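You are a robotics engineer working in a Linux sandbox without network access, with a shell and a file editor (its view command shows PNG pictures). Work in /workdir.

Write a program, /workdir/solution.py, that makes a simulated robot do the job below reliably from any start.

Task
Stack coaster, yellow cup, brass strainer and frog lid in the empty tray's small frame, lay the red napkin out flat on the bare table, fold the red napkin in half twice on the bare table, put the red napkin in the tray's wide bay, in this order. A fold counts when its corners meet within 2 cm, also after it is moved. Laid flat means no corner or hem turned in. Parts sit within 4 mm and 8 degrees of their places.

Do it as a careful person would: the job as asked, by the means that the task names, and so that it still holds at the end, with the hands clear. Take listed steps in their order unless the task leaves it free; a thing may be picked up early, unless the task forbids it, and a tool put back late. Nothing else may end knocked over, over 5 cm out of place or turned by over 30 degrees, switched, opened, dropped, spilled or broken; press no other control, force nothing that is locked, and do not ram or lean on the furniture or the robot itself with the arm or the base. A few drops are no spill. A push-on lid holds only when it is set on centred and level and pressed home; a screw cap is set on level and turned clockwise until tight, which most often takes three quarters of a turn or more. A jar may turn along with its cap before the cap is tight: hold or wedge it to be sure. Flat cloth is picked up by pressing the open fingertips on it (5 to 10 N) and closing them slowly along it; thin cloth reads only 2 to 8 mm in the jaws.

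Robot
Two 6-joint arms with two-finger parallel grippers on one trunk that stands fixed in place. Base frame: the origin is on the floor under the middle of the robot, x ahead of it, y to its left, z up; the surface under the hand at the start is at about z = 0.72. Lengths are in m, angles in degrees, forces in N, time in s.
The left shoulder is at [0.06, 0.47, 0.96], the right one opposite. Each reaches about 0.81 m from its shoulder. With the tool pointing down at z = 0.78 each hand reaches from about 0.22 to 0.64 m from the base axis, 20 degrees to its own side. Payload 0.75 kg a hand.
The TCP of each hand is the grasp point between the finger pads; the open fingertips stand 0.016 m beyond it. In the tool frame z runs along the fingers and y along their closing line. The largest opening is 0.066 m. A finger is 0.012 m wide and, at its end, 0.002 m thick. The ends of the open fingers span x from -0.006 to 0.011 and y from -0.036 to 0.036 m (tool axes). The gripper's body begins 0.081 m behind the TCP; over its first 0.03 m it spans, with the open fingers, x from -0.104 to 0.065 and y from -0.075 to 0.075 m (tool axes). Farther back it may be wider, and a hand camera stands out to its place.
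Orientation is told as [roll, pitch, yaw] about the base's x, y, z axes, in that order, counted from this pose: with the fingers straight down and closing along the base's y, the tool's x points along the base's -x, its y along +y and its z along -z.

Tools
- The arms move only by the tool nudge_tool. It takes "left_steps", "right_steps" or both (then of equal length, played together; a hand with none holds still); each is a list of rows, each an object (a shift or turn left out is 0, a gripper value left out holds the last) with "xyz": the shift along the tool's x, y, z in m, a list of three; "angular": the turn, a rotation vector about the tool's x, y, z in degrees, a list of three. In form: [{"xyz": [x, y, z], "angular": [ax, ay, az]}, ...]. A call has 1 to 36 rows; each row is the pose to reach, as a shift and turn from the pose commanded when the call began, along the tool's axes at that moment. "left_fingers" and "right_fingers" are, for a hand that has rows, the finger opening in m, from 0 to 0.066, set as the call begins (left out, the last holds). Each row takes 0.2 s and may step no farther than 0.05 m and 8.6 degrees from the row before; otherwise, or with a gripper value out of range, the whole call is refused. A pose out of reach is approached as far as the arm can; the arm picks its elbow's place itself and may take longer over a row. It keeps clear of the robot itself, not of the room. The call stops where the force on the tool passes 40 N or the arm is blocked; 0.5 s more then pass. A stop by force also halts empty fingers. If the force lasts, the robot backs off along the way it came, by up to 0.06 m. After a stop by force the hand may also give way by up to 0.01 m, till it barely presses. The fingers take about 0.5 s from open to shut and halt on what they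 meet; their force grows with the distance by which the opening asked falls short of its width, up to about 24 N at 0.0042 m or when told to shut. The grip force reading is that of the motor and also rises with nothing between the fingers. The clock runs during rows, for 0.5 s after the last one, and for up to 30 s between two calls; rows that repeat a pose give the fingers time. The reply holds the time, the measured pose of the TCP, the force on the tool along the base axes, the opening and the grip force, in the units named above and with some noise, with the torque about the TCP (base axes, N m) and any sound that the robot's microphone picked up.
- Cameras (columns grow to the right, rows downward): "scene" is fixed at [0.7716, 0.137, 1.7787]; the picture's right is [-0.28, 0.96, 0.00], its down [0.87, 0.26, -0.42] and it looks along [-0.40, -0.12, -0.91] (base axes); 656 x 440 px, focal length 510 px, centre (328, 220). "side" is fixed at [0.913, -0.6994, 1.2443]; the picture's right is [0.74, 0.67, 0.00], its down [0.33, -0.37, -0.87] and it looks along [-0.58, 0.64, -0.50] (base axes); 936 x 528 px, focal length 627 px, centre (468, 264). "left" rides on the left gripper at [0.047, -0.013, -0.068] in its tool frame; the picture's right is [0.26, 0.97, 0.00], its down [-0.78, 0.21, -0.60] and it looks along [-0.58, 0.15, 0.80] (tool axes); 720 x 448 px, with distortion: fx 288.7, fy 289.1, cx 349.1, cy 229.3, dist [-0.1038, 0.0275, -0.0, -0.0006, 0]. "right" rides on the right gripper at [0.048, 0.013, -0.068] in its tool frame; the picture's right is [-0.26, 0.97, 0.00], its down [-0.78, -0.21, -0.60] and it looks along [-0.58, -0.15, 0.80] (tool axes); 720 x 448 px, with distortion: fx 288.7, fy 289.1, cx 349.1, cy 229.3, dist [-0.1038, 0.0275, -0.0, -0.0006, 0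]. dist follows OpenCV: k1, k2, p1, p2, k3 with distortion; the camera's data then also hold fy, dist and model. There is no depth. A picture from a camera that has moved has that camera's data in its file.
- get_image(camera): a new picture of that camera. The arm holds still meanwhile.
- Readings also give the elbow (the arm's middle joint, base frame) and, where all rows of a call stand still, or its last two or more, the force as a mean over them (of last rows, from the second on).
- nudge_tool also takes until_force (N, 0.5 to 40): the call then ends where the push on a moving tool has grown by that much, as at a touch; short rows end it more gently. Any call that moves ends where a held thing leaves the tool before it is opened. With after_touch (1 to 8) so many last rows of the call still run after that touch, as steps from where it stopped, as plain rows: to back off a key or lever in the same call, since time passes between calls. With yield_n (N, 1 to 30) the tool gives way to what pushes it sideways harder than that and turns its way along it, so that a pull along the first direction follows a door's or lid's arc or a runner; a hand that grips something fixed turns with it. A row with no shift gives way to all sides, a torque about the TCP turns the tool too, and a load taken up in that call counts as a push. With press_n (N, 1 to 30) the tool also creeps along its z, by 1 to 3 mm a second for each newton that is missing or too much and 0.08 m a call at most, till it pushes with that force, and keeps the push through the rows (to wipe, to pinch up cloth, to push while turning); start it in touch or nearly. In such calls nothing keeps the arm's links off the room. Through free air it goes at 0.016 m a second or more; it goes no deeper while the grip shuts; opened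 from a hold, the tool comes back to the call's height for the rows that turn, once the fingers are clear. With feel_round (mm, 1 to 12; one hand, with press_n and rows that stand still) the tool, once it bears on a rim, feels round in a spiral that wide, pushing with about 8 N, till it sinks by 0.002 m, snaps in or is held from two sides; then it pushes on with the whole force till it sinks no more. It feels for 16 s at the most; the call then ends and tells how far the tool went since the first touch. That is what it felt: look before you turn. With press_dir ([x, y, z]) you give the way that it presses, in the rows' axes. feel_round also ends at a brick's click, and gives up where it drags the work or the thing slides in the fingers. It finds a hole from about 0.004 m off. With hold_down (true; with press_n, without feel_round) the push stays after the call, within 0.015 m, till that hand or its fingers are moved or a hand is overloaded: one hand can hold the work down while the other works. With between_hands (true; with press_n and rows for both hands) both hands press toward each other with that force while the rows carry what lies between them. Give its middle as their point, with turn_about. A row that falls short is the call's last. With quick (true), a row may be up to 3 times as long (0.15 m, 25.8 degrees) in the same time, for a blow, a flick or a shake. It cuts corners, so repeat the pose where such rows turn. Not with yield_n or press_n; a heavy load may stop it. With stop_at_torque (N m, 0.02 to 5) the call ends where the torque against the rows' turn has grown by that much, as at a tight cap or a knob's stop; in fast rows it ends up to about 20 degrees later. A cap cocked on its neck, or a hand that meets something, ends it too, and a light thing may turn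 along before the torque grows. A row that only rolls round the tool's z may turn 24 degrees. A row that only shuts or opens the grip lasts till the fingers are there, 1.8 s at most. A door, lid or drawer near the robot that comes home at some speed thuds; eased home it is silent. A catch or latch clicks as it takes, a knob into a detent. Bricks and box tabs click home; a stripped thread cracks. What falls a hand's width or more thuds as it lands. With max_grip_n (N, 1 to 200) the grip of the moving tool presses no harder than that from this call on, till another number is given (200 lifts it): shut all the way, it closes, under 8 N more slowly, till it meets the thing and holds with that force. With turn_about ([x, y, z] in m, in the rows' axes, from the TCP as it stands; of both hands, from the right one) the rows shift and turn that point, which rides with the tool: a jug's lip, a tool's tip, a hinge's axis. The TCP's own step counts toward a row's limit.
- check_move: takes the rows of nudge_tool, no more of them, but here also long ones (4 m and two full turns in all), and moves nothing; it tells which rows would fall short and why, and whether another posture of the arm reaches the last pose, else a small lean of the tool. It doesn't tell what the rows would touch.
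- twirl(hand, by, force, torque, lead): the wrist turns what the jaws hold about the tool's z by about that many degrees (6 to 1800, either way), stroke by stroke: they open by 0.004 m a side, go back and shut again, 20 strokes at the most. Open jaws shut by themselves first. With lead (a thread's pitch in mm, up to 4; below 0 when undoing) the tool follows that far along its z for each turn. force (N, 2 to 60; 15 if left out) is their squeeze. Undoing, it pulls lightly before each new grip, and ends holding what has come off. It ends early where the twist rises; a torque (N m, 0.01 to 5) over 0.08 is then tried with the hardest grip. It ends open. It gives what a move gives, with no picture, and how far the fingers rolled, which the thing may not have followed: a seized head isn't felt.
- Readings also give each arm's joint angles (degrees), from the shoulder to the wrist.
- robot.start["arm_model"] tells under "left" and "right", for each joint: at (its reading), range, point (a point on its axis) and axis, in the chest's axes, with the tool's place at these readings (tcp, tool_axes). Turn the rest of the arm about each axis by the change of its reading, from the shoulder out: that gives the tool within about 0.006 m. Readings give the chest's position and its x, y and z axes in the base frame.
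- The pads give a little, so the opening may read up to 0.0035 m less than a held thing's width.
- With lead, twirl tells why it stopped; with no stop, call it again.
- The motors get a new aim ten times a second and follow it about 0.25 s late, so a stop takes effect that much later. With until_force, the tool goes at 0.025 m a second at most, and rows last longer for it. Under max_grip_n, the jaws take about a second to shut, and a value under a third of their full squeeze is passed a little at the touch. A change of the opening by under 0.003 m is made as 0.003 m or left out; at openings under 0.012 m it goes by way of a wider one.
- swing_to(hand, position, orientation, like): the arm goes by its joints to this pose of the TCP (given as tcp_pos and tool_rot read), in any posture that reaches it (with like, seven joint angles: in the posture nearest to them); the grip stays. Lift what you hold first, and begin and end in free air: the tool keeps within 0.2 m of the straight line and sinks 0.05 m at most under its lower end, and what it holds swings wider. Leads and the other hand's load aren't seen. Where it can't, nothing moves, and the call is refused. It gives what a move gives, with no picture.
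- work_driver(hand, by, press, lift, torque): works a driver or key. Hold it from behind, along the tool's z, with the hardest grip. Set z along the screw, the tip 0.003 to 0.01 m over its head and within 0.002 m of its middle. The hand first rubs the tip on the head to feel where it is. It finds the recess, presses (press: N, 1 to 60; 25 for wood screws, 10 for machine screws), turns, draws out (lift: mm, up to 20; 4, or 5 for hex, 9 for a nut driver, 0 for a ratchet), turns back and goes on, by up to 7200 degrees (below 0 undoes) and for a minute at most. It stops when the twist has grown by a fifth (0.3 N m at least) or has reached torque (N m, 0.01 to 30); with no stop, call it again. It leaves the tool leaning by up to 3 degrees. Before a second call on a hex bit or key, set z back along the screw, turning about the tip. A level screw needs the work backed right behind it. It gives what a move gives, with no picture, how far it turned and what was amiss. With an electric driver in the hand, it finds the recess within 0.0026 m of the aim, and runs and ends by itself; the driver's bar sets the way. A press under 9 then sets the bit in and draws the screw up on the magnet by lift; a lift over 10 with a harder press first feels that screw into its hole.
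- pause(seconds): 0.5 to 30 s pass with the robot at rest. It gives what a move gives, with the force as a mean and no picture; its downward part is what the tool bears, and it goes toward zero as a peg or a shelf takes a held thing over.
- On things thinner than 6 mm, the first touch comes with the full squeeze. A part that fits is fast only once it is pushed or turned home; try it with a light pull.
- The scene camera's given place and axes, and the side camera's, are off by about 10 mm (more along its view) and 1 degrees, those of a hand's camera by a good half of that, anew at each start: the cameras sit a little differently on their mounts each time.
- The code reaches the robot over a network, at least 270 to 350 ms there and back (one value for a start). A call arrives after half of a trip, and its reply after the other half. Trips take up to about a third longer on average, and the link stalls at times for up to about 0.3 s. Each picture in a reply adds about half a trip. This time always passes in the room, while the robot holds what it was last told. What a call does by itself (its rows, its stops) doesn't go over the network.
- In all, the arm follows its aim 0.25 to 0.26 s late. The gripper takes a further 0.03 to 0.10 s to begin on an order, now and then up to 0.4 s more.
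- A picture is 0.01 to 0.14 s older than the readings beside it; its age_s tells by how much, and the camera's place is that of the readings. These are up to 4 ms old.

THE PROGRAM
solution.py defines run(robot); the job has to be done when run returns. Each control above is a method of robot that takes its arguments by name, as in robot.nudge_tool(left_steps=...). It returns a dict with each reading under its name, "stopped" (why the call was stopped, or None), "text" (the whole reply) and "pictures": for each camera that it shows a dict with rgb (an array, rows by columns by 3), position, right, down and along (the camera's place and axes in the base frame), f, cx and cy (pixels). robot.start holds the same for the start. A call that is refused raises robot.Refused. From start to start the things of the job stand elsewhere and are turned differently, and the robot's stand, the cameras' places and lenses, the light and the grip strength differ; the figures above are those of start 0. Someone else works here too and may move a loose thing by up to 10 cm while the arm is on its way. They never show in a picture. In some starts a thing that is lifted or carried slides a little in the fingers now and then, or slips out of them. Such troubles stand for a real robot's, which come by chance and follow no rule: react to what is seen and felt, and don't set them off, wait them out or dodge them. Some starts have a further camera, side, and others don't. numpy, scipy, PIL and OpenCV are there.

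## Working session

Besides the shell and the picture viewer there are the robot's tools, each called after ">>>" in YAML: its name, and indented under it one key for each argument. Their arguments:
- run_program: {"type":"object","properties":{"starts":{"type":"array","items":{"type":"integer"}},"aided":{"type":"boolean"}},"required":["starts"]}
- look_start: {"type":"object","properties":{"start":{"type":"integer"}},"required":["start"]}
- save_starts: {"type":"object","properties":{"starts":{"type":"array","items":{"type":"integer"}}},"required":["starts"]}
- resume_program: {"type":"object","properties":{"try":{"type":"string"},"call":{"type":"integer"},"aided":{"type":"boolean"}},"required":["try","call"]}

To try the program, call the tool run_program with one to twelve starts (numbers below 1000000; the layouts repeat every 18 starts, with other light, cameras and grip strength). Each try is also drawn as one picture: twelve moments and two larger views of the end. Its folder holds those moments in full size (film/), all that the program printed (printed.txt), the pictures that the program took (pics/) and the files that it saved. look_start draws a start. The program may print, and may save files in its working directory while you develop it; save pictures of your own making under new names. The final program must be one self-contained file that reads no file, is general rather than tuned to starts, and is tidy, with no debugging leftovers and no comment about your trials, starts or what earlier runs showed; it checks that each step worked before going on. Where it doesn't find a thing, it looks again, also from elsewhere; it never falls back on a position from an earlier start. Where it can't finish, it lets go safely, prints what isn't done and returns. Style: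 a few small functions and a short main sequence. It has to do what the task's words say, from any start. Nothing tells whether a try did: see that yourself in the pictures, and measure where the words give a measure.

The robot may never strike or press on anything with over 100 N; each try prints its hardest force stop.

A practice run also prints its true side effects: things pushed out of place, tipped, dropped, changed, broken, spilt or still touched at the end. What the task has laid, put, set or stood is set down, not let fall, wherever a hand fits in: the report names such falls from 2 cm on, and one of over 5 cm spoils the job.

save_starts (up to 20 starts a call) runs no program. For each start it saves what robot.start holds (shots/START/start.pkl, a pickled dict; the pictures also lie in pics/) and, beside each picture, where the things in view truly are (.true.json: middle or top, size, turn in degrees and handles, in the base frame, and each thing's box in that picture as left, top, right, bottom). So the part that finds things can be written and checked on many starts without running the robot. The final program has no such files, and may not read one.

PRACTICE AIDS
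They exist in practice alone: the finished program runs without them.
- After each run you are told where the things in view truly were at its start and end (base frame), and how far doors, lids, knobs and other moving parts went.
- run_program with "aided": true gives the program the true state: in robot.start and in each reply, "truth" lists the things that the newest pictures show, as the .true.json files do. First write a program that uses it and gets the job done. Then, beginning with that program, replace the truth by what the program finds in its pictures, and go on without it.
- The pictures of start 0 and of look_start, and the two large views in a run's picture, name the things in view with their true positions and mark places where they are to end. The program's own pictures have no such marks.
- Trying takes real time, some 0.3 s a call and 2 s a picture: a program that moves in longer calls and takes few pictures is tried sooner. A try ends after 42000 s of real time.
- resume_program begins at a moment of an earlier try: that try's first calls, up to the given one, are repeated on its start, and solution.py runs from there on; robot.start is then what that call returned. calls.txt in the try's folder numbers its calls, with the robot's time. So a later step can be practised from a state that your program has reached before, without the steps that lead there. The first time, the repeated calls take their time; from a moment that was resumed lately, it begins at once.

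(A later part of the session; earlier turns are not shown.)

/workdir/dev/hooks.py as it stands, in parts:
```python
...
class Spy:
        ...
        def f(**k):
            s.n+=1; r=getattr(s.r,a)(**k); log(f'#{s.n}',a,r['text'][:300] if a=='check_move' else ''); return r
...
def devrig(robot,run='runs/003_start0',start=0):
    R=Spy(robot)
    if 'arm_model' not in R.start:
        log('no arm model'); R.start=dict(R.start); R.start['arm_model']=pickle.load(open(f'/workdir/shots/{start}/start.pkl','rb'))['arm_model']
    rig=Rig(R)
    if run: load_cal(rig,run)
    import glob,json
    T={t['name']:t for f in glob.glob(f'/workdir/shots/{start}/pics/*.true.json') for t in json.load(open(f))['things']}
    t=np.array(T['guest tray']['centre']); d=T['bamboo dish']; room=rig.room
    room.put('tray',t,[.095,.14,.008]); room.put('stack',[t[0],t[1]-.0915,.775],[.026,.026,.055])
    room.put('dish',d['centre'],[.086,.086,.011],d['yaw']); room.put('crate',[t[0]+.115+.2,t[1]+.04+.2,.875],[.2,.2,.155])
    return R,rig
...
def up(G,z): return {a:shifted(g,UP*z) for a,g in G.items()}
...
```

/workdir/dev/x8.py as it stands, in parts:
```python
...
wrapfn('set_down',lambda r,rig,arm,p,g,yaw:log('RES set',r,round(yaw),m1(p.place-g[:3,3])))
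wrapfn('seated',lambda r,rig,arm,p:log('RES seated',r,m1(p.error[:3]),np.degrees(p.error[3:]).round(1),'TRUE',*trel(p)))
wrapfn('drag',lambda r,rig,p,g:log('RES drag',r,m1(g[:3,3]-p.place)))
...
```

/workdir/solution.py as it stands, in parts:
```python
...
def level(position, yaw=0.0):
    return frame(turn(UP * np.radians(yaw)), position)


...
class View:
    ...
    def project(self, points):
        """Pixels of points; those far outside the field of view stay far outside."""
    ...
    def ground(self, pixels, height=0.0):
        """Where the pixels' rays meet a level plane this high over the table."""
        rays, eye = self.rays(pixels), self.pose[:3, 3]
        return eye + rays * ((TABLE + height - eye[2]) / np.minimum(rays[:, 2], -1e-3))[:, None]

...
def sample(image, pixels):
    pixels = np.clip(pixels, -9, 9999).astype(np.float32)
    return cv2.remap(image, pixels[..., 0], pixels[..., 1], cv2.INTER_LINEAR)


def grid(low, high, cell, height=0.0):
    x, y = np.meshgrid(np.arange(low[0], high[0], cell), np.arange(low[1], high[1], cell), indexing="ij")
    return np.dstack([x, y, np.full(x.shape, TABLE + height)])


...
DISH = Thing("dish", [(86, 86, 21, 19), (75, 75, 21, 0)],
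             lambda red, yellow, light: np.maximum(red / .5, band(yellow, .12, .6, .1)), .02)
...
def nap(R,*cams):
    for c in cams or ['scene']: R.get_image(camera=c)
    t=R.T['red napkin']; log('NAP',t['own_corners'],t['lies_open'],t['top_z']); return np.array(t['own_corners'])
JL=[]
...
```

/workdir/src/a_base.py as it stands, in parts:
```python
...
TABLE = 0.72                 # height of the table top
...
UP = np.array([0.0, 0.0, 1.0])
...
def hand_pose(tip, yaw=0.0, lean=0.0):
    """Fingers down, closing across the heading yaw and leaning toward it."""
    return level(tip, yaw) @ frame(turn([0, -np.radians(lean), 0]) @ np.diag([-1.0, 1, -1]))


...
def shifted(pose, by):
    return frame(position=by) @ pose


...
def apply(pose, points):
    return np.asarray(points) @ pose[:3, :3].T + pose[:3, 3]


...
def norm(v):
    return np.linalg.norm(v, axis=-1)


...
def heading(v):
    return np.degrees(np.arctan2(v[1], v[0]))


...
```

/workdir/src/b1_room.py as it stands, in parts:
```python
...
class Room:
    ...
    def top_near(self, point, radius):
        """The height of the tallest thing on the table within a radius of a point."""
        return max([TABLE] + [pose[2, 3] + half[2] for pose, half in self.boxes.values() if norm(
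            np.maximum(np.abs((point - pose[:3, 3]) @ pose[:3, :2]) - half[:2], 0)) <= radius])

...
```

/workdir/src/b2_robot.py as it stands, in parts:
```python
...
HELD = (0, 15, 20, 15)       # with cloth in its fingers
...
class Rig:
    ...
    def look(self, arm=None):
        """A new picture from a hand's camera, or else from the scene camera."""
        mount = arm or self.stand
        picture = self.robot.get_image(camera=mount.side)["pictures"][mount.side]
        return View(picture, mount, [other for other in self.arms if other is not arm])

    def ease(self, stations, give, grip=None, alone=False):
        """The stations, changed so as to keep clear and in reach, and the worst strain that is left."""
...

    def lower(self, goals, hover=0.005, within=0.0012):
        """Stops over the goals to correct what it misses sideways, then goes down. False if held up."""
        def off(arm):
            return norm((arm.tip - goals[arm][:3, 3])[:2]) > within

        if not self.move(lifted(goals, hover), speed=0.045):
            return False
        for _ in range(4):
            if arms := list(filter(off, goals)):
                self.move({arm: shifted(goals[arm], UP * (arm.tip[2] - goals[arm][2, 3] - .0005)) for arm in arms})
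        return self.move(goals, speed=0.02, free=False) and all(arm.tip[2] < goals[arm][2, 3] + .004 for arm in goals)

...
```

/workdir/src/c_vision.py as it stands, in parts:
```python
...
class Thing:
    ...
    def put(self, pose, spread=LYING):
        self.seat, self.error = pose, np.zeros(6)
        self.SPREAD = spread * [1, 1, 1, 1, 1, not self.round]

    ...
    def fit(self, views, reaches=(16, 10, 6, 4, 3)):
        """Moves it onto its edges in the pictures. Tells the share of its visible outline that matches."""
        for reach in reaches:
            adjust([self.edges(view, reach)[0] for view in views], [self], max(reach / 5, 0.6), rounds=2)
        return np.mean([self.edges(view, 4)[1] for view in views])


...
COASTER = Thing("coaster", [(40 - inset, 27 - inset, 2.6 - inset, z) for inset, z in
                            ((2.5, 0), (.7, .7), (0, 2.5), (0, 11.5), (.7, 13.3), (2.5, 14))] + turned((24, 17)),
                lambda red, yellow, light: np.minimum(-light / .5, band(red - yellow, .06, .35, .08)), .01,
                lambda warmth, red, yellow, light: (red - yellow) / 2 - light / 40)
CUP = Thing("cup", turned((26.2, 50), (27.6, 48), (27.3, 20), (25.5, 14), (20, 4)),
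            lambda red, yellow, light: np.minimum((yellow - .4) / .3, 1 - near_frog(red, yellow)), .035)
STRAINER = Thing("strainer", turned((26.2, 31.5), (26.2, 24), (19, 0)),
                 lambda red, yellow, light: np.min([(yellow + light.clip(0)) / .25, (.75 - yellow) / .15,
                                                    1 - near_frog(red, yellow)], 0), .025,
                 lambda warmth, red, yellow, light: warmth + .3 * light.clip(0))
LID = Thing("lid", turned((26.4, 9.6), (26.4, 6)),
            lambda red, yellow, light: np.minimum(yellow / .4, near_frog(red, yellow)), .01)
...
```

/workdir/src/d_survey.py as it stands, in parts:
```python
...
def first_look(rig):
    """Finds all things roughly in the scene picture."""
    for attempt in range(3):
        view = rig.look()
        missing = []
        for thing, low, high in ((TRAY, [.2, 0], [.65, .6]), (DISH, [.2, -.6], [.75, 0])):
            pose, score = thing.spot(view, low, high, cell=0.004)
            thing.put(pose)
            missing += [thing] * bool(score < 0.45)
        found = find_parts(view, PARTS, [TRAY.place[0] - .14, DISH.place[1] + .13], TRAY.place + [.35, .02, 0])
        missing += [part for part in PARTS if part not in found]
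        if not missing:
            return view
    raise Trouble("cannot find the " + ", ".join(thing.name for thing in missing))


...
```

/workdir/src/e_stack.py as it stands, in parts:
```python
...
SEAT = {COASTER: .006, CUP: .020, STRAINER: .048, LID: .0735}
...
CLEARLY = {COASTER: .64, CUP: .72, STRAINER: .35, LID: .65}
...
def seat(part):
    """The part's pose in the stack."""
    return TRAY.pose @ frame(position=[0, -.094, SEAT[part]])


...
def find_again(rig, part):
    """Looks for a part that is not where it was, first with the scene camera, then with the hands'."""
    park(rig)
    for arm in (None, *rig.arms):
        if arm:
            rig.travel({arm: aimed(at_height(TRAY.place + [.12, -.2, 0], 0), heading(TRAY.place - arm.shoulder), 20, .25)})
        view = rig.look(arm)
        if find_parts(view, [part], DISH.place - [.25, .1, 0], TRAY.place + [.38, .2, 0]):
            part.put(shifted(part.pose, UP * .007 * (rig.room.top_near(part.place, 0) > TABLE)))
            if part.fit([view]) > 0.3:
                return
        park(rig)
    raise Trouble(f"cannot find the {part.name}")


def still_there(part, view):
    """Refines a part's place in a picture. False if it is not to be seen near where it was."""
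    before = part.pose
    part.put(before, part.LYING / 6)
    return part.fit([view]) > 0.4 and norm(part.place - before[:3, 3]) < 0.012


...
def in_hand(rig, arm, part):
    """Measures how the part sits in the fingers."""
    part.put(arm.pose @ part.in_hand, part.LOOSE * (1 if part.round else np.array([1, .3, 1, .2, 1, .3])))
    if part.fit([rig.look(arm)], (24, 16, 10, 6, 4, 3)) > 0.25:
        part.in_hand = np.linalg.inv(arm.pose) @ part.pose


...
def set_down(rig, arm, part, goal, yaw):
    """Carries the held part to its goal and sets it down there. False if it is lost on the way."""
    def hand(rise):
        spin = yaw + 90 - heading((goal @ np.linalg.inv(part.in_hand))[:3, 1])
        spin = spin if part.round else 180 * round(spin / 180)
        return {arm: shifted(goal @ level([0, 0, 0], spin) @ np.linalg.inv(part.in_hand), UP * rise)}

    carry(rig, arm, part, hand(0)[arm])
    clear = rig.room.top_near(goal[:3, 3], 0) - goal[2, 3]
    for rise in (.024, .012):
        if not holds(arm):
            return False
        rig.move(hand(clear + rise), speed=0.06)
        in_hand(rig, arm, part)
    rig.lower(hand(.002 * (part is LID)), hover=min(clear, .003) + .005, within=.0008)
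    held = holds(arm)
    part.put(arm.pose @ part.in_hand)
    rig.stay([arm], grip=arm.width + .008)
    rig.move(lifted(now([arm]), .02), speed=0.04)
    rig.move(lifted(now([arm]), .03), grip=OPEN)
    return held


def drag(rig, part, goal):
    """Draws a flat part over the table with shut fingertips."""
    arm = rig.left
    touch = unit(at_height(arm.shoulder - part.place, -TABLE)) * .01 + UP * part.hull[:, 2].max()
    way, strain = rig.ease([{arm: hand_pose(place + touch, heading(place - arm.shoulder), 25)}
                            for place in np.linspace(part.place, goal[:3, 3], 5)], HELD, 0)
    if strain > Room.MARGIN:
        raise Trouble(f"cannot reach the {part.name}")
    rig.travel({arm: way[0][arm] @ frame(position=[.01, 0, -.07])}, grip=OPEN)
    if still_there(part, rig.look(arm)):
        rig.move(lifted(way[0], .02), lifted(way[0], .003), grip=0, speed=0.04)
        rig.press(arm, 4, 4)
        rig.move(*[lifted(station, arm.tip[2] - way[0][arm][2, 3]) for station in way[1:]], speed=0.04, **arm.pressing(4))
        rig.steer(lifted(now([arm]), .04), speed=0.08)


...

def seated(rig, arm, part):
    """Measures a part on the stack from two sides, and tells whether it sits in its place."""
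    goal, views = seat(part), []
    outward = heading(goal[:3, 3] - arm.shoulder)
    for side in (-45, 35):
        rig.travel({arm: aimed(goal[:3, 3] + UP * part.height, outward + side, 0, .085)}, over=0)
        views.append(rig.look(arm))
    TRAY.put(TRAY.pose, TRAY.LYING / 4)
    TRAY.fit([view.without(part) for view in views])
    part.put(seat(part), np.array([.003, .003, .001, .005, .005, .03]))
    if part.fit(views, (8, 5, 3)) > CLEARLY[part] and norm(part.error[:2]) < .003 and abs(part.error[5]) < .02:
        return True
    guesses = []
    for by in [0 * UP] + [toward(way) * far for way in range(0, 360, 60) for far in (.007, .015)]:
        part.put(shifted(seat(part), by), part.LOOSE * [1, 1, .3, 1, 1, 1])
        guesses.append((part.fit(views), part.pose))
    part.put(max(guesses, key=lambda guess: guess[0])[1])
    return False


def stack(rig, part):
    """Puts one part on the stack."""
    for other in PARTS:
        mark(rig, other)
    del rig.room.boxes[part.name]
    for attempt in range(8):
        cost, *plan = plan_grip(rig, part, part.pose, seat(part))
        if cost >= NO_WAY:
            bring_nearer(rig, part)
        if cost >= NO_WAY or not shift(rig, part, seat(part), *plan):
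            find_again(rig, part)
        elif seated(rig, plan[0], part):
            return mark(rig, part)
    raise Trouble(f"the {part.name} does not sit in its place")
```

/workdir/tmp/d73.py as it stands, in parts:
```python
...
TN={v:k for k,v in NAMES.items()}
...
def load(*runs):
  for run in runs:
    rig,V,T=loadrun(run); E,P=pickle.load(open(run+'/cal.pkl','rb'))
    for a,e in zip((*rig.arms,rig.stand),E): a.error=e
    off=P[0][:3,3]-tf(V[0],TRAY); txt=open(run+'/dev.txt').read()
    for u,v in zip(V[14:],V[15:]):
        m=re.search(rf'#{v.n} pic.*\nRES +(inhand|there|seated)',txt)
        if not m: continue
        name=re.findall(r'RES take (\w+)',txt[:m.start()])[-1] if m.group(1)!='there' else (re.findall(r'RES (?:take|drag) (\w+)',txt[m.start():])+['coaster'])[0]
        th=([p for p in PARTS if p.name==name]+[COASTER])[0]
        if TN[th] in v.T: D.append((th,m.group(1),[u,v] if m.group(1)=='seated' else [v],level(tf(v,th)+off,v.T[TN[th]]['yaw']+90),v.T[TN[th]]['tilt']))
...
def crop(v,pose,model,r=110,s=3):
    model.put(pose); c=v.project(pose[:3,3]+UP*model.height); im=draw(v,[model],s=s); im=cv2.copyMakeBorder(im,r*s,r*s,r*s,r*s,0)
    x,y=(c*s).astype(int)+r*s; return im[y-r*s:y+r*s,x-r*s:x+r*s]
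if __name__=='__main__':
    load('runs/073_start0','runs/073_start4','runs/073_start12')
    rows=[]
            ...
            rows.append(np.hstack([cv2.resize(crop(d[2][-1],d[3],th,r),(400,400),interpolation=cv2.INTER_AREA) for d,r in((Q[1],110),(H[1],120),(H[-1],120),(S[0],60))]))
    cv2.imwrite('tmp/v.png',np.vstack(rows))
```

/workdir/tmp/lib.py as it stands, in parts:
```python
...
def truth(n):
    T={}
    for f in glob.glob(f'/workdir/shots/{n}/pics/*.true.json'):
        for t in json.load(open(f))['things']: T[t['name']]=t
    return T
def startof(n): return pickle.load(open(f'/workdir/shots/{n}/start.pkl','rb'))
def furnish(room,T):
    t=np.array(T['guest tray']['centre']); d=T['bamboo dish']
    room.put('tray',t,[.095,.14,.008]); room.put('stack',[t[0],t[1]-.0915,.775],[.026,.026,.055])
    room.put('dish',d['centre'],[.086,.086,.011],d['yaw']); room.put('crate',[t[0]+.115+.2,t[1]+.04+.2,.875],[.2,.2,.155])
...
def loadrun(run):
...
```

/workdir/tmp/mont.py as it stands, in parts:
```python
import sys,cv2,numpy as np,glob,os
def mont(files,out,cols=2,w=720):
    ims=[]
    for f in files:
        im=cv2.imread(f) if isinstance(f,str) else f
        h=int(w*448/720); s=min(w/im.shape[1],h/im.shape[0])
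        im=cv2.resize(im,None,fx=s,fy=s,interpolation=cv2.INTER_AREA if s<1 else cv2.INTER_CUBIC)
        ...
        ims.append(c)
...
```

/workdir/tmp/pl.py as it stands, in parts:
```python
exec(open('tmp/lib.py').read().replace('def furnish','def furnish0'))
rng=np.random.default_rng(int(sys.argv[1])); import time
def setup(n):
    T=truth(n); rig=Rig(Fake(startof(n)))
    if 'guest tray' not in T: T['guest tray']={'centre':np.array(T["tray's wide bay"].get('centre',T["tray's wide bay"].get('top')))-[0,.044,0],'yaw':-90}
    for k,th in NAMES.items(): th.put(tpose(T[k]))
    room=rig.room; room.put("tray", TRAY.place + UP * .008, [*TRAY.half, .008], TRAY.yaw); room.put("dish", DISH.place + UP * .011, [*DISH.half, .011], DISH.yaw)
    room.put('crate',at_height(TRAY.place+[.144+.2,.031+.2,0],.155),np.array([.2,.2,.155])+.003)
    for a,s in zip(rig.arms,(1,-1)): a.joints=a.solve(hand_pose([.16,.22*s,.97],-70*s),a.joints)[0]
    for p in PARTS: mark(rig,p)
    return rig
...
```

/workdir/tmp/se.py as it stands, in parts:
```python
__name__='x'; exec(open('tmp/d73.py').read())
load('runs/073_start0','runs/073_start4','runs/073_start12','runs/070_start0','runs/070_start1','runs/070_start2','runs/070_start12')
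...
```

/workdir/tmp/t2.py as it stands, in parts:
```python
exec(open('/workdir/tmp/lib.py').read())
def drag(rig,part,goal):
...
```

```bash
cd /workdir && for s in 2 8 9 15; do echo "-- $s"; grep -E "^RES (take|seated|again|  there False|final)" runs/074_start$s/dev.txt | cut -c1-150; done
```

```text
-- 2
RES again [1.7, -0.8, 0.0]
RES take coaster True l -40 25 0.0532 42
RES seated False [0.0, 0.0, 0.0] [0. 0. 0.] TRUE [5, 1, 0] 3 1.0
RES take coaster True l 0 5 0.053 71
RES seated True [-1.2, 0.5, 0.3] [-0.  0.  0.] TRUE [-1, -1, 0] 0 0.0
RES take cup True l -37 40 0.0534 99
RES seated True [-1.3, -0.2, 2.1] [-0.  -0.1  0. ] TRUE [0, 0, -1] 5 
RES   there False 0.0 [-93.0, 2.9, 0.0]
RES take strainer False l -43 15 0.0659 118
RES again [0.3, -3.1, 0.0]
RES take strainer True l -38 35 0.0503 129
RES seated True [-1.4, 0.3, 0.6] [-0.  0.  0.] TRUE [-1, 0, 0] 0 
RES take lid True l -35 0 0.0502 152
RES seated True [-2.1, 0.9, 2.1] [-0. -0.  0.] TRUE [-1, 0, 1] 0 
RES final [([-1, -1, 0], 0), ([0, -1, 0], 0), ([-1, 0, 0], 0), ([-1, 0, 1], 0)]
-- 8
RES take coaster True l 30 45 0.0538 39
RES seated False [0.0, 0.0, 0.0] [0. 0. 0.] TRUE [0, -3, 0] 4 -4.0
RES take coaster True l -4 5 0.0533 63
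RES seated True [-0.0, -0.8, 0.8] [-0.  -0.   0.4] TRUE [1, -1, 0] 0 0.0
RES take cup True l -38 30 0.0529 90
RES seated True [-0.4, -0.3, 1.7] [0.1 0.1 0. ] TRUE [0, 0, -2] 6 
RES take strainer True l -46 5 0.0514 118
RES seated True [0.5, 0.3, 1.5] [-0.  0.  0.] TRUE [0, 0, -2] 6 
RES take lid True l -58 15 0.0505 144
RES seated True [0.0, -0.3, 1.3] [-0. -0.  0.] TRUE [2, -2, -1] 6 
RES final [([1, -1, 0], 0), ([-1, 0, -2], 6), ([0, 0, -2], 6), ([2, -2, -1], 6)]
-- 9
RES again [-0.4, -1.0, 0.0]
RES take coaster True l -85 20 0.0538 46
RES seated False [0.0, 0.0, 0.0] [0. 0. 0.] TRUE [3, -2, 0] 5 7.0
RES   there False 0.38 [-4.9, 1.5, 0.1]
RES take coaster False l -1 5 0.0661 69
RES again [-2.0, -0.7, 1.0]
RES take coaster True l 7 5 0.0536 80
RES seated True [-0.7, 1.2, 0.3] [-0.   0.  -0.4] TRUE [0, 2, 0] 0 0.0
RES take cup True r 36 35 0.0529 104
RES seated False [0.0, 0.0, 0.0] [0. 0. 0.] TRUE [2, 5, -3] 7 
RES   there False 0.38 [-1.3, -0.2, 0.5]
RES take cup False l -47 5 0.0661 121
RES again [-1.6, 5.2, -10.0]
RES   there False 0.4 [2.0, 1.8, -10.0]
RES take cup False l -46 5 0.0661 127
RES again [-1.6, 5.2, -10.0]
RES take cup True l -46 5 0.0529 138
RES seated True [-1.2, 0.7, 1.8] [-0.1  0.1  0. ] TRUE [-1, 0, -2] 6 
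RES take strainer True r 12 35 0.0515 166
RES again [-3.0, -1.4, 0.0]
RES take strainer True l -52 20 0.0509 179
RES seated True [-0.6, 1.8, 1.4] [-0. -0.  0.] TRUE [-1, 2, -1] 6 
RES take lid True l -60 15 0.0506 205
RES seated False [0.0, 0.0, 0.0] [0. 0. 0.] TRUE [3, 4, -1] 6 
RES take lid True l -47 5 0.0508 233
RES seated False [0.0, 0.0, 0.0] [0. 0. 0.] TRUE [3, 6, -2] 6 
RES take lid True l -47 5 0.0502 260
RES seated False [0.0, 0.0, 0.0] [0. 0. 0.] TRUE [2, 4, -2] 6 
RES take lid True l -47 5 0.0504 283
RES seated False [0.0, 0.0, 0.0] [0. 0. 0.] TRUE [4, 4, -1] 6 
RES take lid True l -47 5 0.0502 306
RES seated False [0.0, 0.0, 0.0] [0. 0. 0.] TRUE [-2, 1, 1] 0 
RES take lid True l -47 5 0.0508 332
RES seated True [1.2, -0.3, 1.8] [-0.  0.  0.] TRUE [3, -1, 1] 0 
RES final [([2, -1, 0], 0), ([3, -1, 0], 0), ([2, -2, 0], 0), ([3, -1, 1], 0)]
-- 15
RES again [0.7, 0.6, 0.0]
RES take coaster True l -88 10 0.0531 42
RES seated True [-1.5, 0.4, -0.5] [-0.   0.1  0.1] TRUE [-2, -1, 0] 0 0.0
RES take cup True l -35 35 0.0533 66
RES seated True [-2.2, 0.3, 1.2] [-0.1 -0.1  0. ] TRUE [-2, 0, 0] 0 
RES take strainer True l -36 5 0.0514 89
RES seated True [-0.6, -0.1, 0.3] [-0.  0.  0.] TRUE [0, -1, 0] 0 
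RES take lid True l -43 20 0.0506 118
RES seated False [0.0, 0.0, 0.0] [0. 0. 0.] TRUE [-3, 0, 1] 0 
RES take lid True l -28 5 0.0506 144
RES seated False [0.0, 0.0, 0.0] [0. 0. 0.] TRUE [-2, 0, 1] 0 
RES take lid True l -28 5 0.0506 168
RES seated False [0.0, 0.0, 0.0] [0. 0. 0.] TRUE [-3, 0, 1] 0 
RES take lid True l -28 5 0.0506 193
RES seated True [-1.5, -0.2, 1.5] [0. 0. 0.] TRUE [-1, -1, 1] 0 
RES final [([-2, -1, 0], 0), ([-1, -1, 0], 0), ([-2, -1, 0], 0), ([-1, -1, 1], 0)]
```

```bash
cd /workdir && cat > tmp/d74.py <<'E'
exec(open('tmp/d73.py').read().split("if __name__")[0].replace("E,P=pickle.load(open(run+'/cal.pkl','rb'))","E,P=pickle.load(open(run+('/cal.pkl' if '073' in run else '/state.pkl'),'rb'))[:2]"))
load(*[f'runs/074_start{s}' for s in (1,2,8,9,10,15)],'runs/073_start0','runs/073_start4','runs/073_start12')
for th in (COASTER,CUP,STRAINER,LID):
  for t,k,vs,pose,tilt in D:
    if t is th and k=='seated':
        o=[]
        for sp in ([.003,.003,.001,.06,.06,.03],):
            th.put(pose,np.array(sp)); s=th.fit(vs,(8,5,4,3)); o.append(f'{s:.2f} {th.error[:3]*1000} {np.degrees(th.error[3:5])} |{np.degrees(norm(th.error[3:5])):.1f}|')
        print(th.name,vs[0].f[5:18],tilt,*o)
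ims=[]
for t,k,vs,pose,tilt in D:
    if t is CUP and k=='seated' and ('start8' in vs[0].f or 'start10' in vs[0].f):
        CUP.put(pose,np.array(sp)); CUP.fit(vs,(8,5,4,3)); p=CUP.pose; ims+=[crop(v,p,CUP,70) for v in vs]
cv2.imwrite('tmp/v.png',np.hstack(ims[:4]))
E
python3 tmp/d74.py
```

```text
coaster 074_start1/pi 0 0.66 [0.7 3.8 0.7] [-0.4 -0.4] |0.5|
coaster 074_start1/pi 0 0.82 [-0.5  4.3  0.8] [ 2.6 -1.1] |2.8|
coaster 074_start2/pi 3 0.88 [-0.4  0.5  0.1] [-0.7 -1.2] |1.4|
coaster 074_start2/pi 0 0.84 [-0.1  1.   0.4] [-1.   1.4] |1.7|
coaster 074_start8/pi 4 0.73 [-0.1 -0.   0.9] [-3.2 -2.1] |3.8|
coaster 074_start8/pi 0 0.72 [-0.9 -0.1  0.8] [-1.3 -1.1] |1.7|
coaster 074_start9/pi 5 0.53 [-0.5  2.6  0.3] [-1.8 -2.4] |3.0|
coaster 074_start9/pi 0 0.83 [-1.   3.6  0.3] [-0.7  0.8] |1.1|
coaster 074_start10/p 0 0.72 [-1.   0.2  0.8] [-1.8 -0.4] |1.9|
coaster 074_start15/p 0 0.90 [0.1 1.3 0.1] [-0.6  2.2] |2.3|
coaster 073_start0/pi 0 0.75 [-0.7  0.7  1. ] [-1.7 -1. ] |1.9|
coaster 073_start4/pi 0 0.79 [-1.3  0.1  1.2] [-0.6 -0.4] |0.7|
coaster 073_start12/p 4 0.76 [-1.1  0.6  1.2] [-1.4  1.3] |1.9|
coaster 073_start12/p 0 0.62 [-0.5  0.9  0.8] [-0.8 -0.6] |1.0|
cup 074_start1/pi 5 0.47 [-1.8  2.3 -0.7] [0.1 1.2] |1.3|
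cup 074_start1/pi 0 0.81 [0.5 4.2 0.5] [ 0.1 -0.8] |0.8|
cup 074_start2/pi 5 0.95 [ 0.5 -1.   0.9] [-1.7 -3.6] |4.0|
cup 074_start8/pi 6 0.85 [-2.4  1.4  0.6] [3.  3.8] |4.8|
cup 074_start9/pi 7 0.71 [-1.5  0.7  1. ] [2.  0.1] |2.0|
cup 074_start9/pi 6 0.50 [-1.8  4.8 -0.9] [2.1 1.9] |2.9|
cup 074_start10/p 0 0.92 [-0.6 -1.7  1.6] [-2.  -0.6] |2.0|
cup 074_start15/p 0 0.96 [-0.1 -0.5  1.2] [-1.1 -0.7] |1.3|
cup 073_start0/pi 0 0.90 [-0.6  1.5  1.3] [-0.   0.5] |0.5|
cup 073_start4/pi 0 0.89 [0.1 0.1 1.4] [-0.4 -2. ] |2.0|
cup 073_start12/p 0 0.84 [-0.4 -0.5  1.5] [-0.8 -1.5] |1.7|
strainer 074_start1/pi 0 0.46 [1.1 3.2 0.1] [ 0.5 -0.2] |0.5|
strainer 074_start2/pi 0 0.47 [-1.1  0.1  0.7] [-1.   1.3] |1.7|
strainer 074_start8/pi 6 0.54 [-0.6  0.5  1.2] [0.2 1.4] |1.4|
strainer 074_start9/pi 6 0.22 [ 0.3  1.1 -0.6] [2.1 0.7] |2.2|
strainer 074_start10/p 0 0.47 [ 0.2 -0.4  0.8] [-2.5 -1. ] |2.7|
strainer 074_start15/p 0 0.49 [-1.   0.3  0.6] [-0.  -0.6] |0.6|
strainer 073_start0/pi 0 0.50 [0.2 1.2 1.1] [ 0.8 -1.3] |1.5|
strainer 073_start4/pi 0 0.44 [-0.7 -0.7  0.6] [-1.   0.6] |1.2|
strainer 073_start12/p 0 0.43 [-0.7 -0.5  1. ] [ 1.  -2.9] |3.1|
lid 074_start1/pi 0 0.88 [-0.3  4.5  1.1] [-0.4 -2.4] |2.4|
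lid 074_start2/pi 0 0.89 [-1.1  1.   1.7] [-0.1 -1.1] |1.1|
lid 074_start8/pi 6 0.80 [-2.   1.8  0.2] [0.7 0.6] |0.9|
lid 074_start9/pi 6 0.67 [-3.3  3.   2.3] [0.1 0.7] |0.7|
lid 074_start9/pi 6 0.76 [-3.   3.7  1.6] [-3.2 -1.3] |3.5|
lid 074_start9/pi 6 0.82 [-2.4  3.9  2. ] [-2.8 -0.4] |2.8|
lid 074_start9/pi 6 0.69 [-2.8  3.   1.3] [-3.8 -1. ] |3.9|
lid 074_start9/pi 0 0.75 [-1.6  4.4  1.6] [-0.8 -0.5] |1.0|
lid 074_start9/pi 0 0.76 [-2.1  4.6  1.3] [-1.3 -0. ] |1.3|
lid 074_start10/p 0 0.78 [-0.9 -0.2  1.7] [-1.8 -0.1] |1.8|
lid 074_start15/p 0 0.81 [-0.9  0.5  1.6] [ 0.  -0.7] |0.7|
lid 074_start15/p 0 0.85 [-1.4  0.9  1.8] [-0.3 -1. ] |1.1|
lid 074_start15/p 0 0.90 [-0.6  1.2  1.9] [ 0.1 -0.5] |0.5|
lid 074_start15/p 0 0.70 [-1.2  0.8  1.7] [1.8 0.9] |2.0|
lid 073_start0/pi 0 0.90 [-0.1  0.8  1.5] [ 1.2 -0.8] |1.5|
lid 073_start4/pi 0 0.88 [-0.4  0.6  1.7] [1.4 2. ] |2.5|
lid 073_start4/pi 0 0.89 [-0.2 -0.5  1.4] [1.8 0.8] |2.0|
lid 073_start12/p 0 0.90 [-1.5  0.6  2.4] [ 0.  -0.9] |0.9|
```

View /workdir/tmp/v.png

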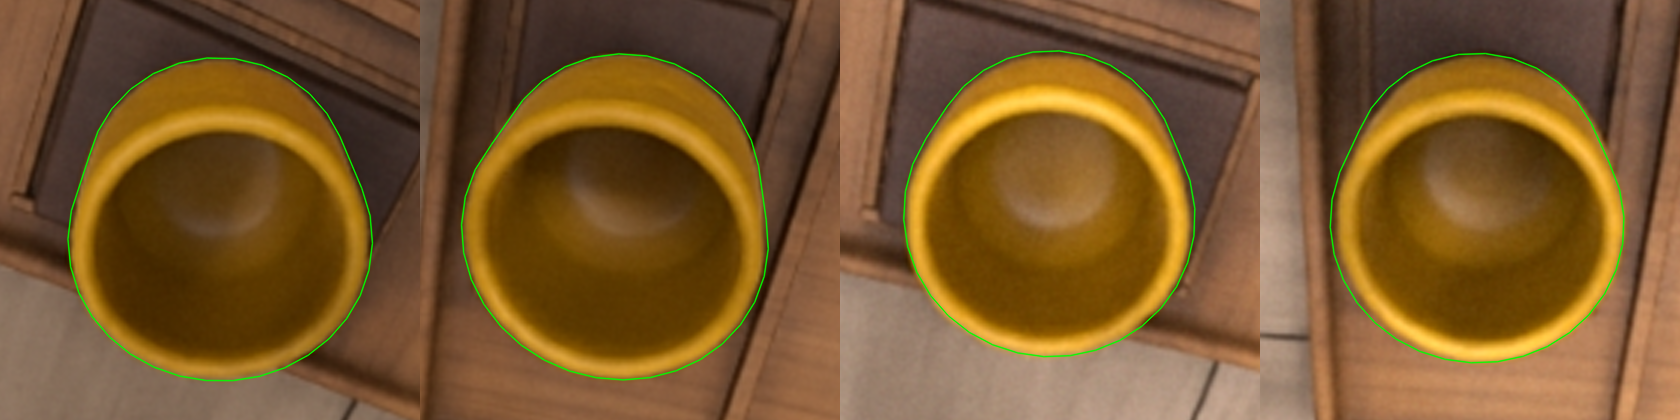

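```bash
cd /workdir && sed -i 's/off=P\[0\]\[:3,3\]-tf(V\[0\],TRAY)/off=P[0][:3,3]-tf(V[0 if "073" in run else -1],TRAY)/' tmp/d73.py && cat > tmp/d74.py <<'E'
exec(open('tmp/d73.py').read().split("if __name__")[0].replace("E,P=pickle.load(open(run+'/cal.pkl','rb'))","E,P=pickle.load(open(run+('/cal.pkl' if '073' in run else '/state.pkl'),'rb'))[:2]"))
load(*[f'runs/074_start{s}' for s in (1,2,8,9,10,15)],'runs/073_start0','runs/073_start4','runs/073_start12')
for th in (CUP,):
  for t,k,vs,pose,tilt in D:
    if t is th and k=='seated':
        o=[]
        for sp,re_ in (([.003,.003,.001,.06,.06,.03],(8,5,4,3)),([.003,.003,.002,.12,.12,.03],(12,8,5,4,3,3))):
            th.put(pose,np.array(sp)); s=th.fit(vs,re_); o.append(f'{s:.2f} {th.error[:3]*1000} {np.degrees(th.error[3:5])} |{np.degrees(norm(th.error[3:5])):.1f}|')
        print(th.name,vs[0].f[5:18],tilt,*o)
  print('in hand')
  for t,k,vs,pose,tilt in D:
    if t is th and k=='inhand':
        th.put(pose,th.LOOSE); s=th.fit(vs,(24,16,10,6,4,3)); print(vs[0].f[5:18],tilt,f'{s:.2f} {th.error[:3]*1000} {np.degrees(th.error[3:5])}',vs[0].T[TN[th]].get('up'))
E
python3 tmp/d74.py;  grep -A4 -E "^RES take cup" runs/074_start{2,8,9}/dev.txt -h >/dev/null; for s in 2 8 9; do grep -E "^RES" runs/074_start$s/dev.txt | grep -A4 "take cup True" | cut -c1-150; done
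```

```text
cup 074_start1/pi 5 0.86 [-0.  -0.6  0.4] [-3.9 -0.1] |3.9| 0.88 [-0.  -0.7  0.8] [-4.3 -0.3] |4.3|
cup 074_start1/pi 0 0.85 [0.2 0.9 0.8] [ 0.7 -0.2] |0.7| 0.86 [0.2 1.  1.1] [ 0.8 -0.3] |0.8|
cup 074_start2/pi 5 0.95 [ 0.5 -1.   0.9] [-1.7 -3.6] |4.0| 0.95 [ 0.7 -1.   1. ] [-1.8 -3.9] |4.3|
cup 074_start8/pi 6 0.85 [-2.4  1.4  0.6] [3.  3.8] |4.8| 0.88 [-2.6  1.9  0.8] [3.9 4.2] |5.7|
cup 074_start9/pi 7 0.47 [-1.8 -4.1 -0.2] [-3.1  0.4] |3.2| 0.64 [-2.6 -2.8 -4.5] [-2.3  3.6] |4.2|
cup 074_start9/pi 6 0.85 [-1.8 -0.7  0.9] [-3.4  1.7] |3.8| 0.86 [-2.  -0.9  1.2] [-3.9  2. ] |4.3|
cup 074_start10/p 0 0.92 [-0.6 -1.7  1.6] [-2.  -0.6] |2.0| 0.93 [-0.6 -1.7  2.2] [-2.  -0.6] |2.1|
cup 074_start15/p 0 0.96 [-0.1 -0.5  1.2] [-1.1 -0.7] |1.3| 0.98 [-0.2 -0.5  1.5] [-1.1 -0.7] |1.3|
cup 073_start0/pi 0 0.90 [-0.6  1.5  1.3] [-0.   0.5] |0.5| 0.88 [-0.7  1.6  1.5] [0.1 0.6] |0.6|
cup 073_start4/pi 0 0.89 [0.1 0.1 1.4] [-0.4 -2. ] |2.0| 0.95 [0.1 0.2 2.1] [-0.5 -2.1] |2.2|
cup 073_start12/p 0 0.84 [-0.4 -0.5  1.5] [-0.8 -1.5] |1.7| 0.90 [-0.5 -0.4  2.3] [-0.8 -1.5] |1.7|
in hand
074_start1/pi 1 0.87 [ 0.7  0.1 -1. ] [ 0.4 -0.9] None
074_start1/pi 3 0.81 [-0.2  0.7 -0.6] [0.8 0.4] None
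074_start1/pi 0 0.83 [-0.3 -0.3  0.1] [ 0.7 -0.2] None
074_start1/pi 2 0.86 [-0.2  0.1 -0.3] [0.6 0. ] None
074_start2/pi 1 0.66 [-1.   0.5 -2.3] [-0.3  2.2] None
074_start2/pi 3 0.63 [-0.8  0.4 -1.1] [1.  1.5] None
074_start8/pi 1 0.79 [ 0.1 -0.2 -1.3] [-0.7 -1.2] None
074_start8/pi 2 0.82 [-0.3 -0.6 -1.9] [ 0.4 -0.4] None
074_start9/pi 0 0.74 [-1.  -1.1 -1.4] [-0.5  2.8] None
074_start9/pi 4 0.73 [-0.8 -1.8 -1.2] [-0.9  0.1] None
074_start9/pi 5 0.86 [-0.4  1.5 -1. ] [ 3.7 -2. ] None
074_start9/pi 4 0.93 [-0.3  2.3  0.2] [ 3.9 -1.5] None
074_start10/p 0 0.67 [-0.4 -1.3 -0.1] [-0.1  0.1] None
074_start10/p 1 0.62 [-0.6 -0.  -0.4] [0.4 0.8] None
074_start15/p 1 0.67 [-0.1  1.  -2.3] [-2.5  2.1] None
074_start15/p 3 0.64 [-1.2  0.3 -0.9] [-2.7  3.7] None
073_start0/pi 1 0.88 [0.8 0.7 0.2] [-0.6 -1. ] None
073_start0/pi 1 0.76 [ 1.  -0.  -1.1] [-1.1 -1.2] None
073_start4/pi 0 0.85 [-0.5  1.2  0.7] [ 0.7 -1.5] None
073_start4/pi 2 0.74 [-1.   1.2 -0.1] [ 0.7 -0.2] None
073_start12/p 3 0.69 [ 0.3 -0.5 -1.3] [ 0.2 -0.5] None
073_start12/p 3 0.78 [-0.3 -0.8 -1.4] [-0.1  0.3] None
RES take cup True l -37 40 0.0534 99
RES   inhand [-1.8, 0.3, -0.6] [-0.6  2.8  0. ] vs true [-1.1, 0.4, -1.3]
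RES   inhand [-0.9, 0.2, 0.2] [0.7 1.5 0. ] vs true [-0.7, 0.6, 0.8]
RES set True -55 [0.5, 1.1, 0.2]
RES seated True [-1.3, -0.2, 2.1] [-0.  -0.1  0. ] TRUE [0, 0, -1] 5 
RES take cup True l -38 30 0.0529 90
RES   inhand [2.0, -0.0, -0.1] [-1. -1.  0.] vs true [-0.2, -0.4, -1.4]
RES   inhand [0.1, -0.1, -0.9] [ 0.1 -0.5  0. ] vs true [-0.6, -0.6, -0.9]
RES set True -76 [-1.9, 0.5, 1.1]
RES seated True [-0.4, -0.3, 1.7] [0.1 0.1 0. ] TRUE [0, 0, -2] 6 
RES take cup True r 36 35 0.0529 104
RES   inhand [-0.3, 0.6, -2.5] [-2.   4.1  0. ] vs true [-2.2, -3.0, -0.3]
RES   inhand [-0.6, 0.3, 1.0] [-0.9 -0.1  0. ] vs true [-1.1, -2.4, 2.0]
RES set True 61 [1.9, 4.0, 9.9]
RES seated False [0.0, 0.0, 0.0] [0. 0. 0.] TRUE [2, 5, -3] 7 
--
RES take cup True l -46 5 0.0529 138
RES   inhand [1.1, -1.3, -1.5] [ 0.  -0.3  0. ] vs true [2.9, 2.7, -13.4]
RES   inhand [0.4, 0.2, -0.6] [-0.1 -0.3  0. ] vs true [2.8, 3.0, -14.0]
RES set True -47 [0.5, -0.8, 1.9]
RES seated True [-1.2, 0.7, 1.8] [-0.1  0.1  0. ] TRUE [-1, 0, -2] 6 
```

```bash
cd /workdir && python3 - <<'E'
import re
p='src/e_stack.py'; s=open(p).read()
s=s.replace("""            part.put(shifted(part.pose, UP * .007 * (rig.room.top_near(part.place, 0) > TABLE)))
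""","""            stacked = norm((part.place - seat(part)[:3, 3])[:2]) < .03
            part.put(shifted(part.pose, UP * (SEAT[part] if stacked else .007) * (rig.room.top_near(part.place, 0) > TABLE)))
""")
s=s.replace("part.fit([view]) > 0.4 and norm","part.fit([view]) > 0.25 and norm")
s=s.replace("""    rig.lower(hand(.002 * (part is LID)), hover=min(clear, .003) + .005, within=.0008)
""","""    for attempt in range(3):
        rig.lower(hand(.002 * (part is LID)), min(clear, .003) + .005, .0008, part.in_hand[:3, 3])
        if norm((arm.pose @ part.in_hand - goal)[:2, 3]) < .0014:
            break
""")
s=s.replace("""    way, strain = rig.ease([{arm: hand_pose(place + touch, heading(place - arm.shoulder), 25)}
                            for place in np.linspace(part.place, goal[:3, 3], 5)], HELD, 0)
""","""    outward, places = heading(part.place - arm.shoulder), np.linspace(part.place, goal[:3, 3], 5)
    way, strain = min((rig.ease([{arm: hand_pose(place + touch, outward + side, 30)} for place in places], HELD, 0)
                       for side in (0, 45, 90)), key=lambda way: max(way[1], .002))
""")
s=s.replace("def seated(rig, arm, part):","def seated(rig, arm, part, within):")
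s=s.replace("""    part.put(seat(part), np.array([.003, .003, .001, .005, .005, .03]))
    if part.fit(views, (8, 5, 3)) > CLEARLY[part] and norm(part.error[:2]) < .003 and abs(part.error[5]) < .02:
        return True
""","""    sway = .12 if part is CUP else .005
    part.put(seat(part), np.array([.003, .003, .001, sway, sway, .03]))
    clear = part.fit(views, (8, 5, 4, 3)) > CLEARLY[part]
    if clear and norm(part.error[:2]) < within and norm(part.error[3:5]) < .056 and abs(part.error[5]) < .02:
        return True
""")
s=s.replace("elif seated(rig, plan[0], part):","elif seated(rig, plan[0], part, .0028 + .0002 * attempt):")
open(p,'w').write(s)
p='src/b2_robot.py'; s=open(p).read()
s=s.replace('''    def lower(self, goals, hover=0.005, within=0.0012):
        """Stops over the goals to correct what it misses sideways, then goes down. False if held up."""
        def off(arm):
            return norm((arm.tip - goals[arm][:3, 3])[:2]) > within
''','''    def lower(self, goals, hover=0.005, within=0.0012, point=(0, 0, 0)):
        """Stops over the goals to correct what a point of the hand misses, then goes down. False if held up."""
        def off(arm):
            return norm(apply(arm.pose - goals[arm], point)[:2]) > within
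''')
open(p,'w').write(s)
E
sed -i "s/lambda r,rig,arm,p:log('RES seated'/lambda r,rig,arm,p,w:log('RES seated'/" dev/x8.py
python3 - <<'E'
exec(open('/workdir/tmp/pl.py').read().replace("tmp/lib","/workdir/tmp/lib").replace("int(sys.argv[1])","0").split("for n in range(0,18")[0])
for n in range(18):
    T=truth(n); s=startof(n); p=s['pictures']['scene']
    tr=np.array(T["tray's wide bay"].get('centre',T["tray's wide bay"].get('top')))-[0,.044,0] if "tray's wide bay" in T else np.array(T['guest tray']['centre'])
    print(n,tr[:2],T['bamboo dish']['centre'][:2],T['bamboo dish']['yaw'],np.round(p['position'],2),np.round(p['along'],2),round(p['f']),'side' in s['pictures'])
E
(python3 tmp/pl.py 0 > tmp/o0 2>&1 &  python3 tmp/pl.py 1 > tmp/o1 2>&1; wait); cat tmp/o0 tmp/o1
```

```text
0 [0.385 0.32 ] [0.401, -0.297] -86.0 [0.77 0.14 1.78] [-0.4  -0.12 -0.91] 510 True
1 [0.385 0.32 ] [0.41, -0.265] -77.0 [0.62 0.02 1.83] [-0.15 -0.02 -0.99] 584 True
2 [0.485 0.37 ] [0.53, -0.273] -83.0 [0.51 0.3  1.83] [ 0.01 -0.23 -0.97] 400 True
3 [0.435 0.37 ] [0.471, -0.211] -82.0 [0.59 0.1  1.85] [-0.08 -0.04 -1.  ] 604 True
4 [0.385 0.32 ] [0.427, -0.33] -101.0 [ 0.62 -0.03  1.82] [-0.22  0.01 -0.98] 521 True
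5 [0.385 0.42 ] [0.419, -0.262] -97.0 [0.84 0.15 2.15] [-0.32 -0.03 -0.95] 604 True
6 [0.335 0.32 ] [0.421, -0.285] -80.0 [ 0.69 -0.08  2.15] [-0.24  0.05 -0.97] 604 True
7 [0.385 0.32 ] [0.5, -0.269] -127.0 [0.79 0.34 1.88] [-0.42 -0.14 -0.9 ] 496 True
8 [0.385 0.32 ] [0.464, -0.354] -92.0 [ 0.14 -0.29  2.09] [ 0.17  0.23 -0.96] 532 True
9 [0.385 0.22 ] [0.458, -0.387] -98.0 [0.61 0.04 1.78] [-0.15 -0.09 -0.98] 460 True
10 [0.385 0.22 ] [0.441, -0.404] -108.0 [ 0.45 -0.25  1.78] [-0.09  0.15 -0.98] 436 True
11 [0.385 0.42 ] [0.475, -0.173] -110.0 [ 0.58 -0.11  1.83] [-0.22  0.13 -0.97] 426 True
12 [0.485 0.42 ] [0.609, -0.19] -68.0 [0.71 0.1  1.82] [-0.22 -0.02 -0.98] 505 True
13 [0.385 0.42 ] [0.496, -0.188] -87.0 [0.79 0.29 2.15] [-0.32 -0.12 -0.94] 604 True
14 [0.385 0.42 ] [0.387, -0.203] -94.0 [0.78 0.4  2.13] [-0.33 -0.23 -0.92] 604 True
15 [0.435 0.37 ] [0.486, -0.223] -99.0 [ 0.62 -0.13  1.82] [-0.21  0.15 -0.97] 406 True
16 [0.335 0.27 ] [0.447, -0.345] -90.0 [ 0.56 -0.18  1.79] [-0.25  0.1  -0.96] 400 True
17 [0.335 0.37 ] [0.325, -0.312] -102.0 [ 0.36 -0.11  1.83] [-0.    0.14 -0.99] 455 True
0 . . drag1s drag1s drag1s drag1s
2 drag2s drag2s . . drag1s drag1s
4 . . . . . .
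6 drag1s drag2s . . . drag2s
8 . . drag3s . . .
10 drag1s . . . . drag1s
12 . drag1s drag1s drag1s drag1s drag1s
14 . . . . . .
16 . . . . drag2s drag2s
1 . . . . . drag1s
3 . drag1s drag1s drag1s drag1s .
5 . . . . . .
7 . . . . . .
9 drag2s drag2s drag3s drag2s drag2s drag2s
11 . . . . . .
13 . . . . . .
15 drag2s . drag1s drag2s drag2s drag3s
17 . . . . . .
```

```bash
cd /workdir && cat > tmp/n1.py <<'E'
exec(open('tmp/lib.py').read().replace('def furnish','def furnish0'))
ims=[]
for s in (1,2,8,9,10,15):
    run=f'runs/074_start{s}'; rig,V,T=loadrun(run); E,P=pickle.load(open(run+'/state.pkl','rb'))[:2]
    for a,e in zip((*rig.arms,rig.stand),E): a.error=e
    DISH.put(P[1]); v=[v for v in V if v.mount is rig.right][4]
    pts=apply(level(DISH.place*[1,1,0],DISH.yaw),grid([-.12,-.12],[.12,.12],.0007,.025))[::-1,::-1]
    im=sample(v.rgb,v.project(pts))[...,::-1].copy()
    oc=np.array(T['red napkin']['own_corners'])
    for i,c in enumerate(oc):
        q=v.ground(v.project(c[None]),.025)[0]; l=(q-DISH.place)@level([0,0,0],DISH.yaw)[:3,:3]; cv2.circle(im,(int((.12-l[1])/.0007),int((.12-l[0])/.0007)),4,(0,255,0),1); cv2.putText(im,str(i),(int((.12-l[1])/.0007)+5,int((.12-l[0])/.0007)),0,.5,(0,255,0))
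    print(s,round(DISH.yaw),(((oc-DISH.place)@level([0,0,0],DISH.yaw)[:3,:3])*1000).round().tolist())
    ims.append(cv2.resize(im,(480,480)))
cv2.imwrite('tmp/v.png',np.vstack([np.hstack(ims[:3]),np.hstack(ims[3:])]))
E
python3 tmp/n1.py; grep -n -A12 "^def tpinch" runs/042_start0/solution.py
```

```text
1 13 [[-88.0, 75.0, 29.0], [-94.0, -64.0, 28.0], [63.0, -77.0, 5.0], [61.0, 74.0, 10.0]]
2 7 [[-84.0, 80.0, 29.0], [-89.0, -57.0, 28.0], [69.0, -69.0, 5.0], [65.0, 82.0, 10.0]]
8 -1 [[-86.0, 74.0, 29.0], [-92.0, -63.0, 28.0], [66.0, -75.0, 5.0], [64.0, 75.0, 10.0]]
9 -9 [[-78.0, 79.0, 29.0], [-82.0, -58.0, 28.0], [76.0, -69.0, 5.0], [72.0, 81.0, 10.0]]
10 -18 [[-87.0, 75.0, 29.0], [-93.0, -62.0, 28.0], [65.0, -74.0, 5.0], [62.0, 76.0, 10.0]]
15 -9 [[-80.0, 78.0, 29.0], [-85.0, -60.0, 28.0], [74.0, -71.0, 5.0], [69.0, 79.0, 10.0]]
334:def tpinch(R,rig,A,p,yaw,lean=0,w=.05,press=7,floor=0,pics=False,shut=0,**k):
335-    g=hand_pose(at_height(p,floor),yaw,lean)
336-    rig.move({A:[shifted(g,UP*.08),shifted(g,UP*.04)]},grip=w); rig.settle({A:shifted(g,UP*.04)},.002,1)
337-    rig.move({A:[shifted(g,UP*.003)]},speed=.05); log('down',(A.tip-g[:3,3])*1000)
338-    d=(-A.pose[2,:3]).tolist()
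339-    rig.send({A:[A.sent]*4},None,dict(press_n=press,press_dir=d)); log('pressed',(A.tip-g[:3,3])*1000)
340-    if pics: R.get_image(camera=A.side)
341-    rig.send({A:[A.sent]*2},shut,dict(press_n=press,press_dir=d,**k)); log('shut',(A.tip-g[:3,3])*1000)
342-    if pics: R.get_image(camera=A.side)
343-    return g
344-def both(rig,x,z,half,lean,yc=0.0,yaw=45): return {rig.left:hand_pose([x,yc+half,TABLE+z],-yaw,lean),rig.right:hand_pose([x,yc-half,TABLE+z],yaw,lean)}
345-def go(rig,*ps,**k): rig.move({a:[p[a] for p in ps] for a in ps[0]},**k)
346-def diag(c,i):
```

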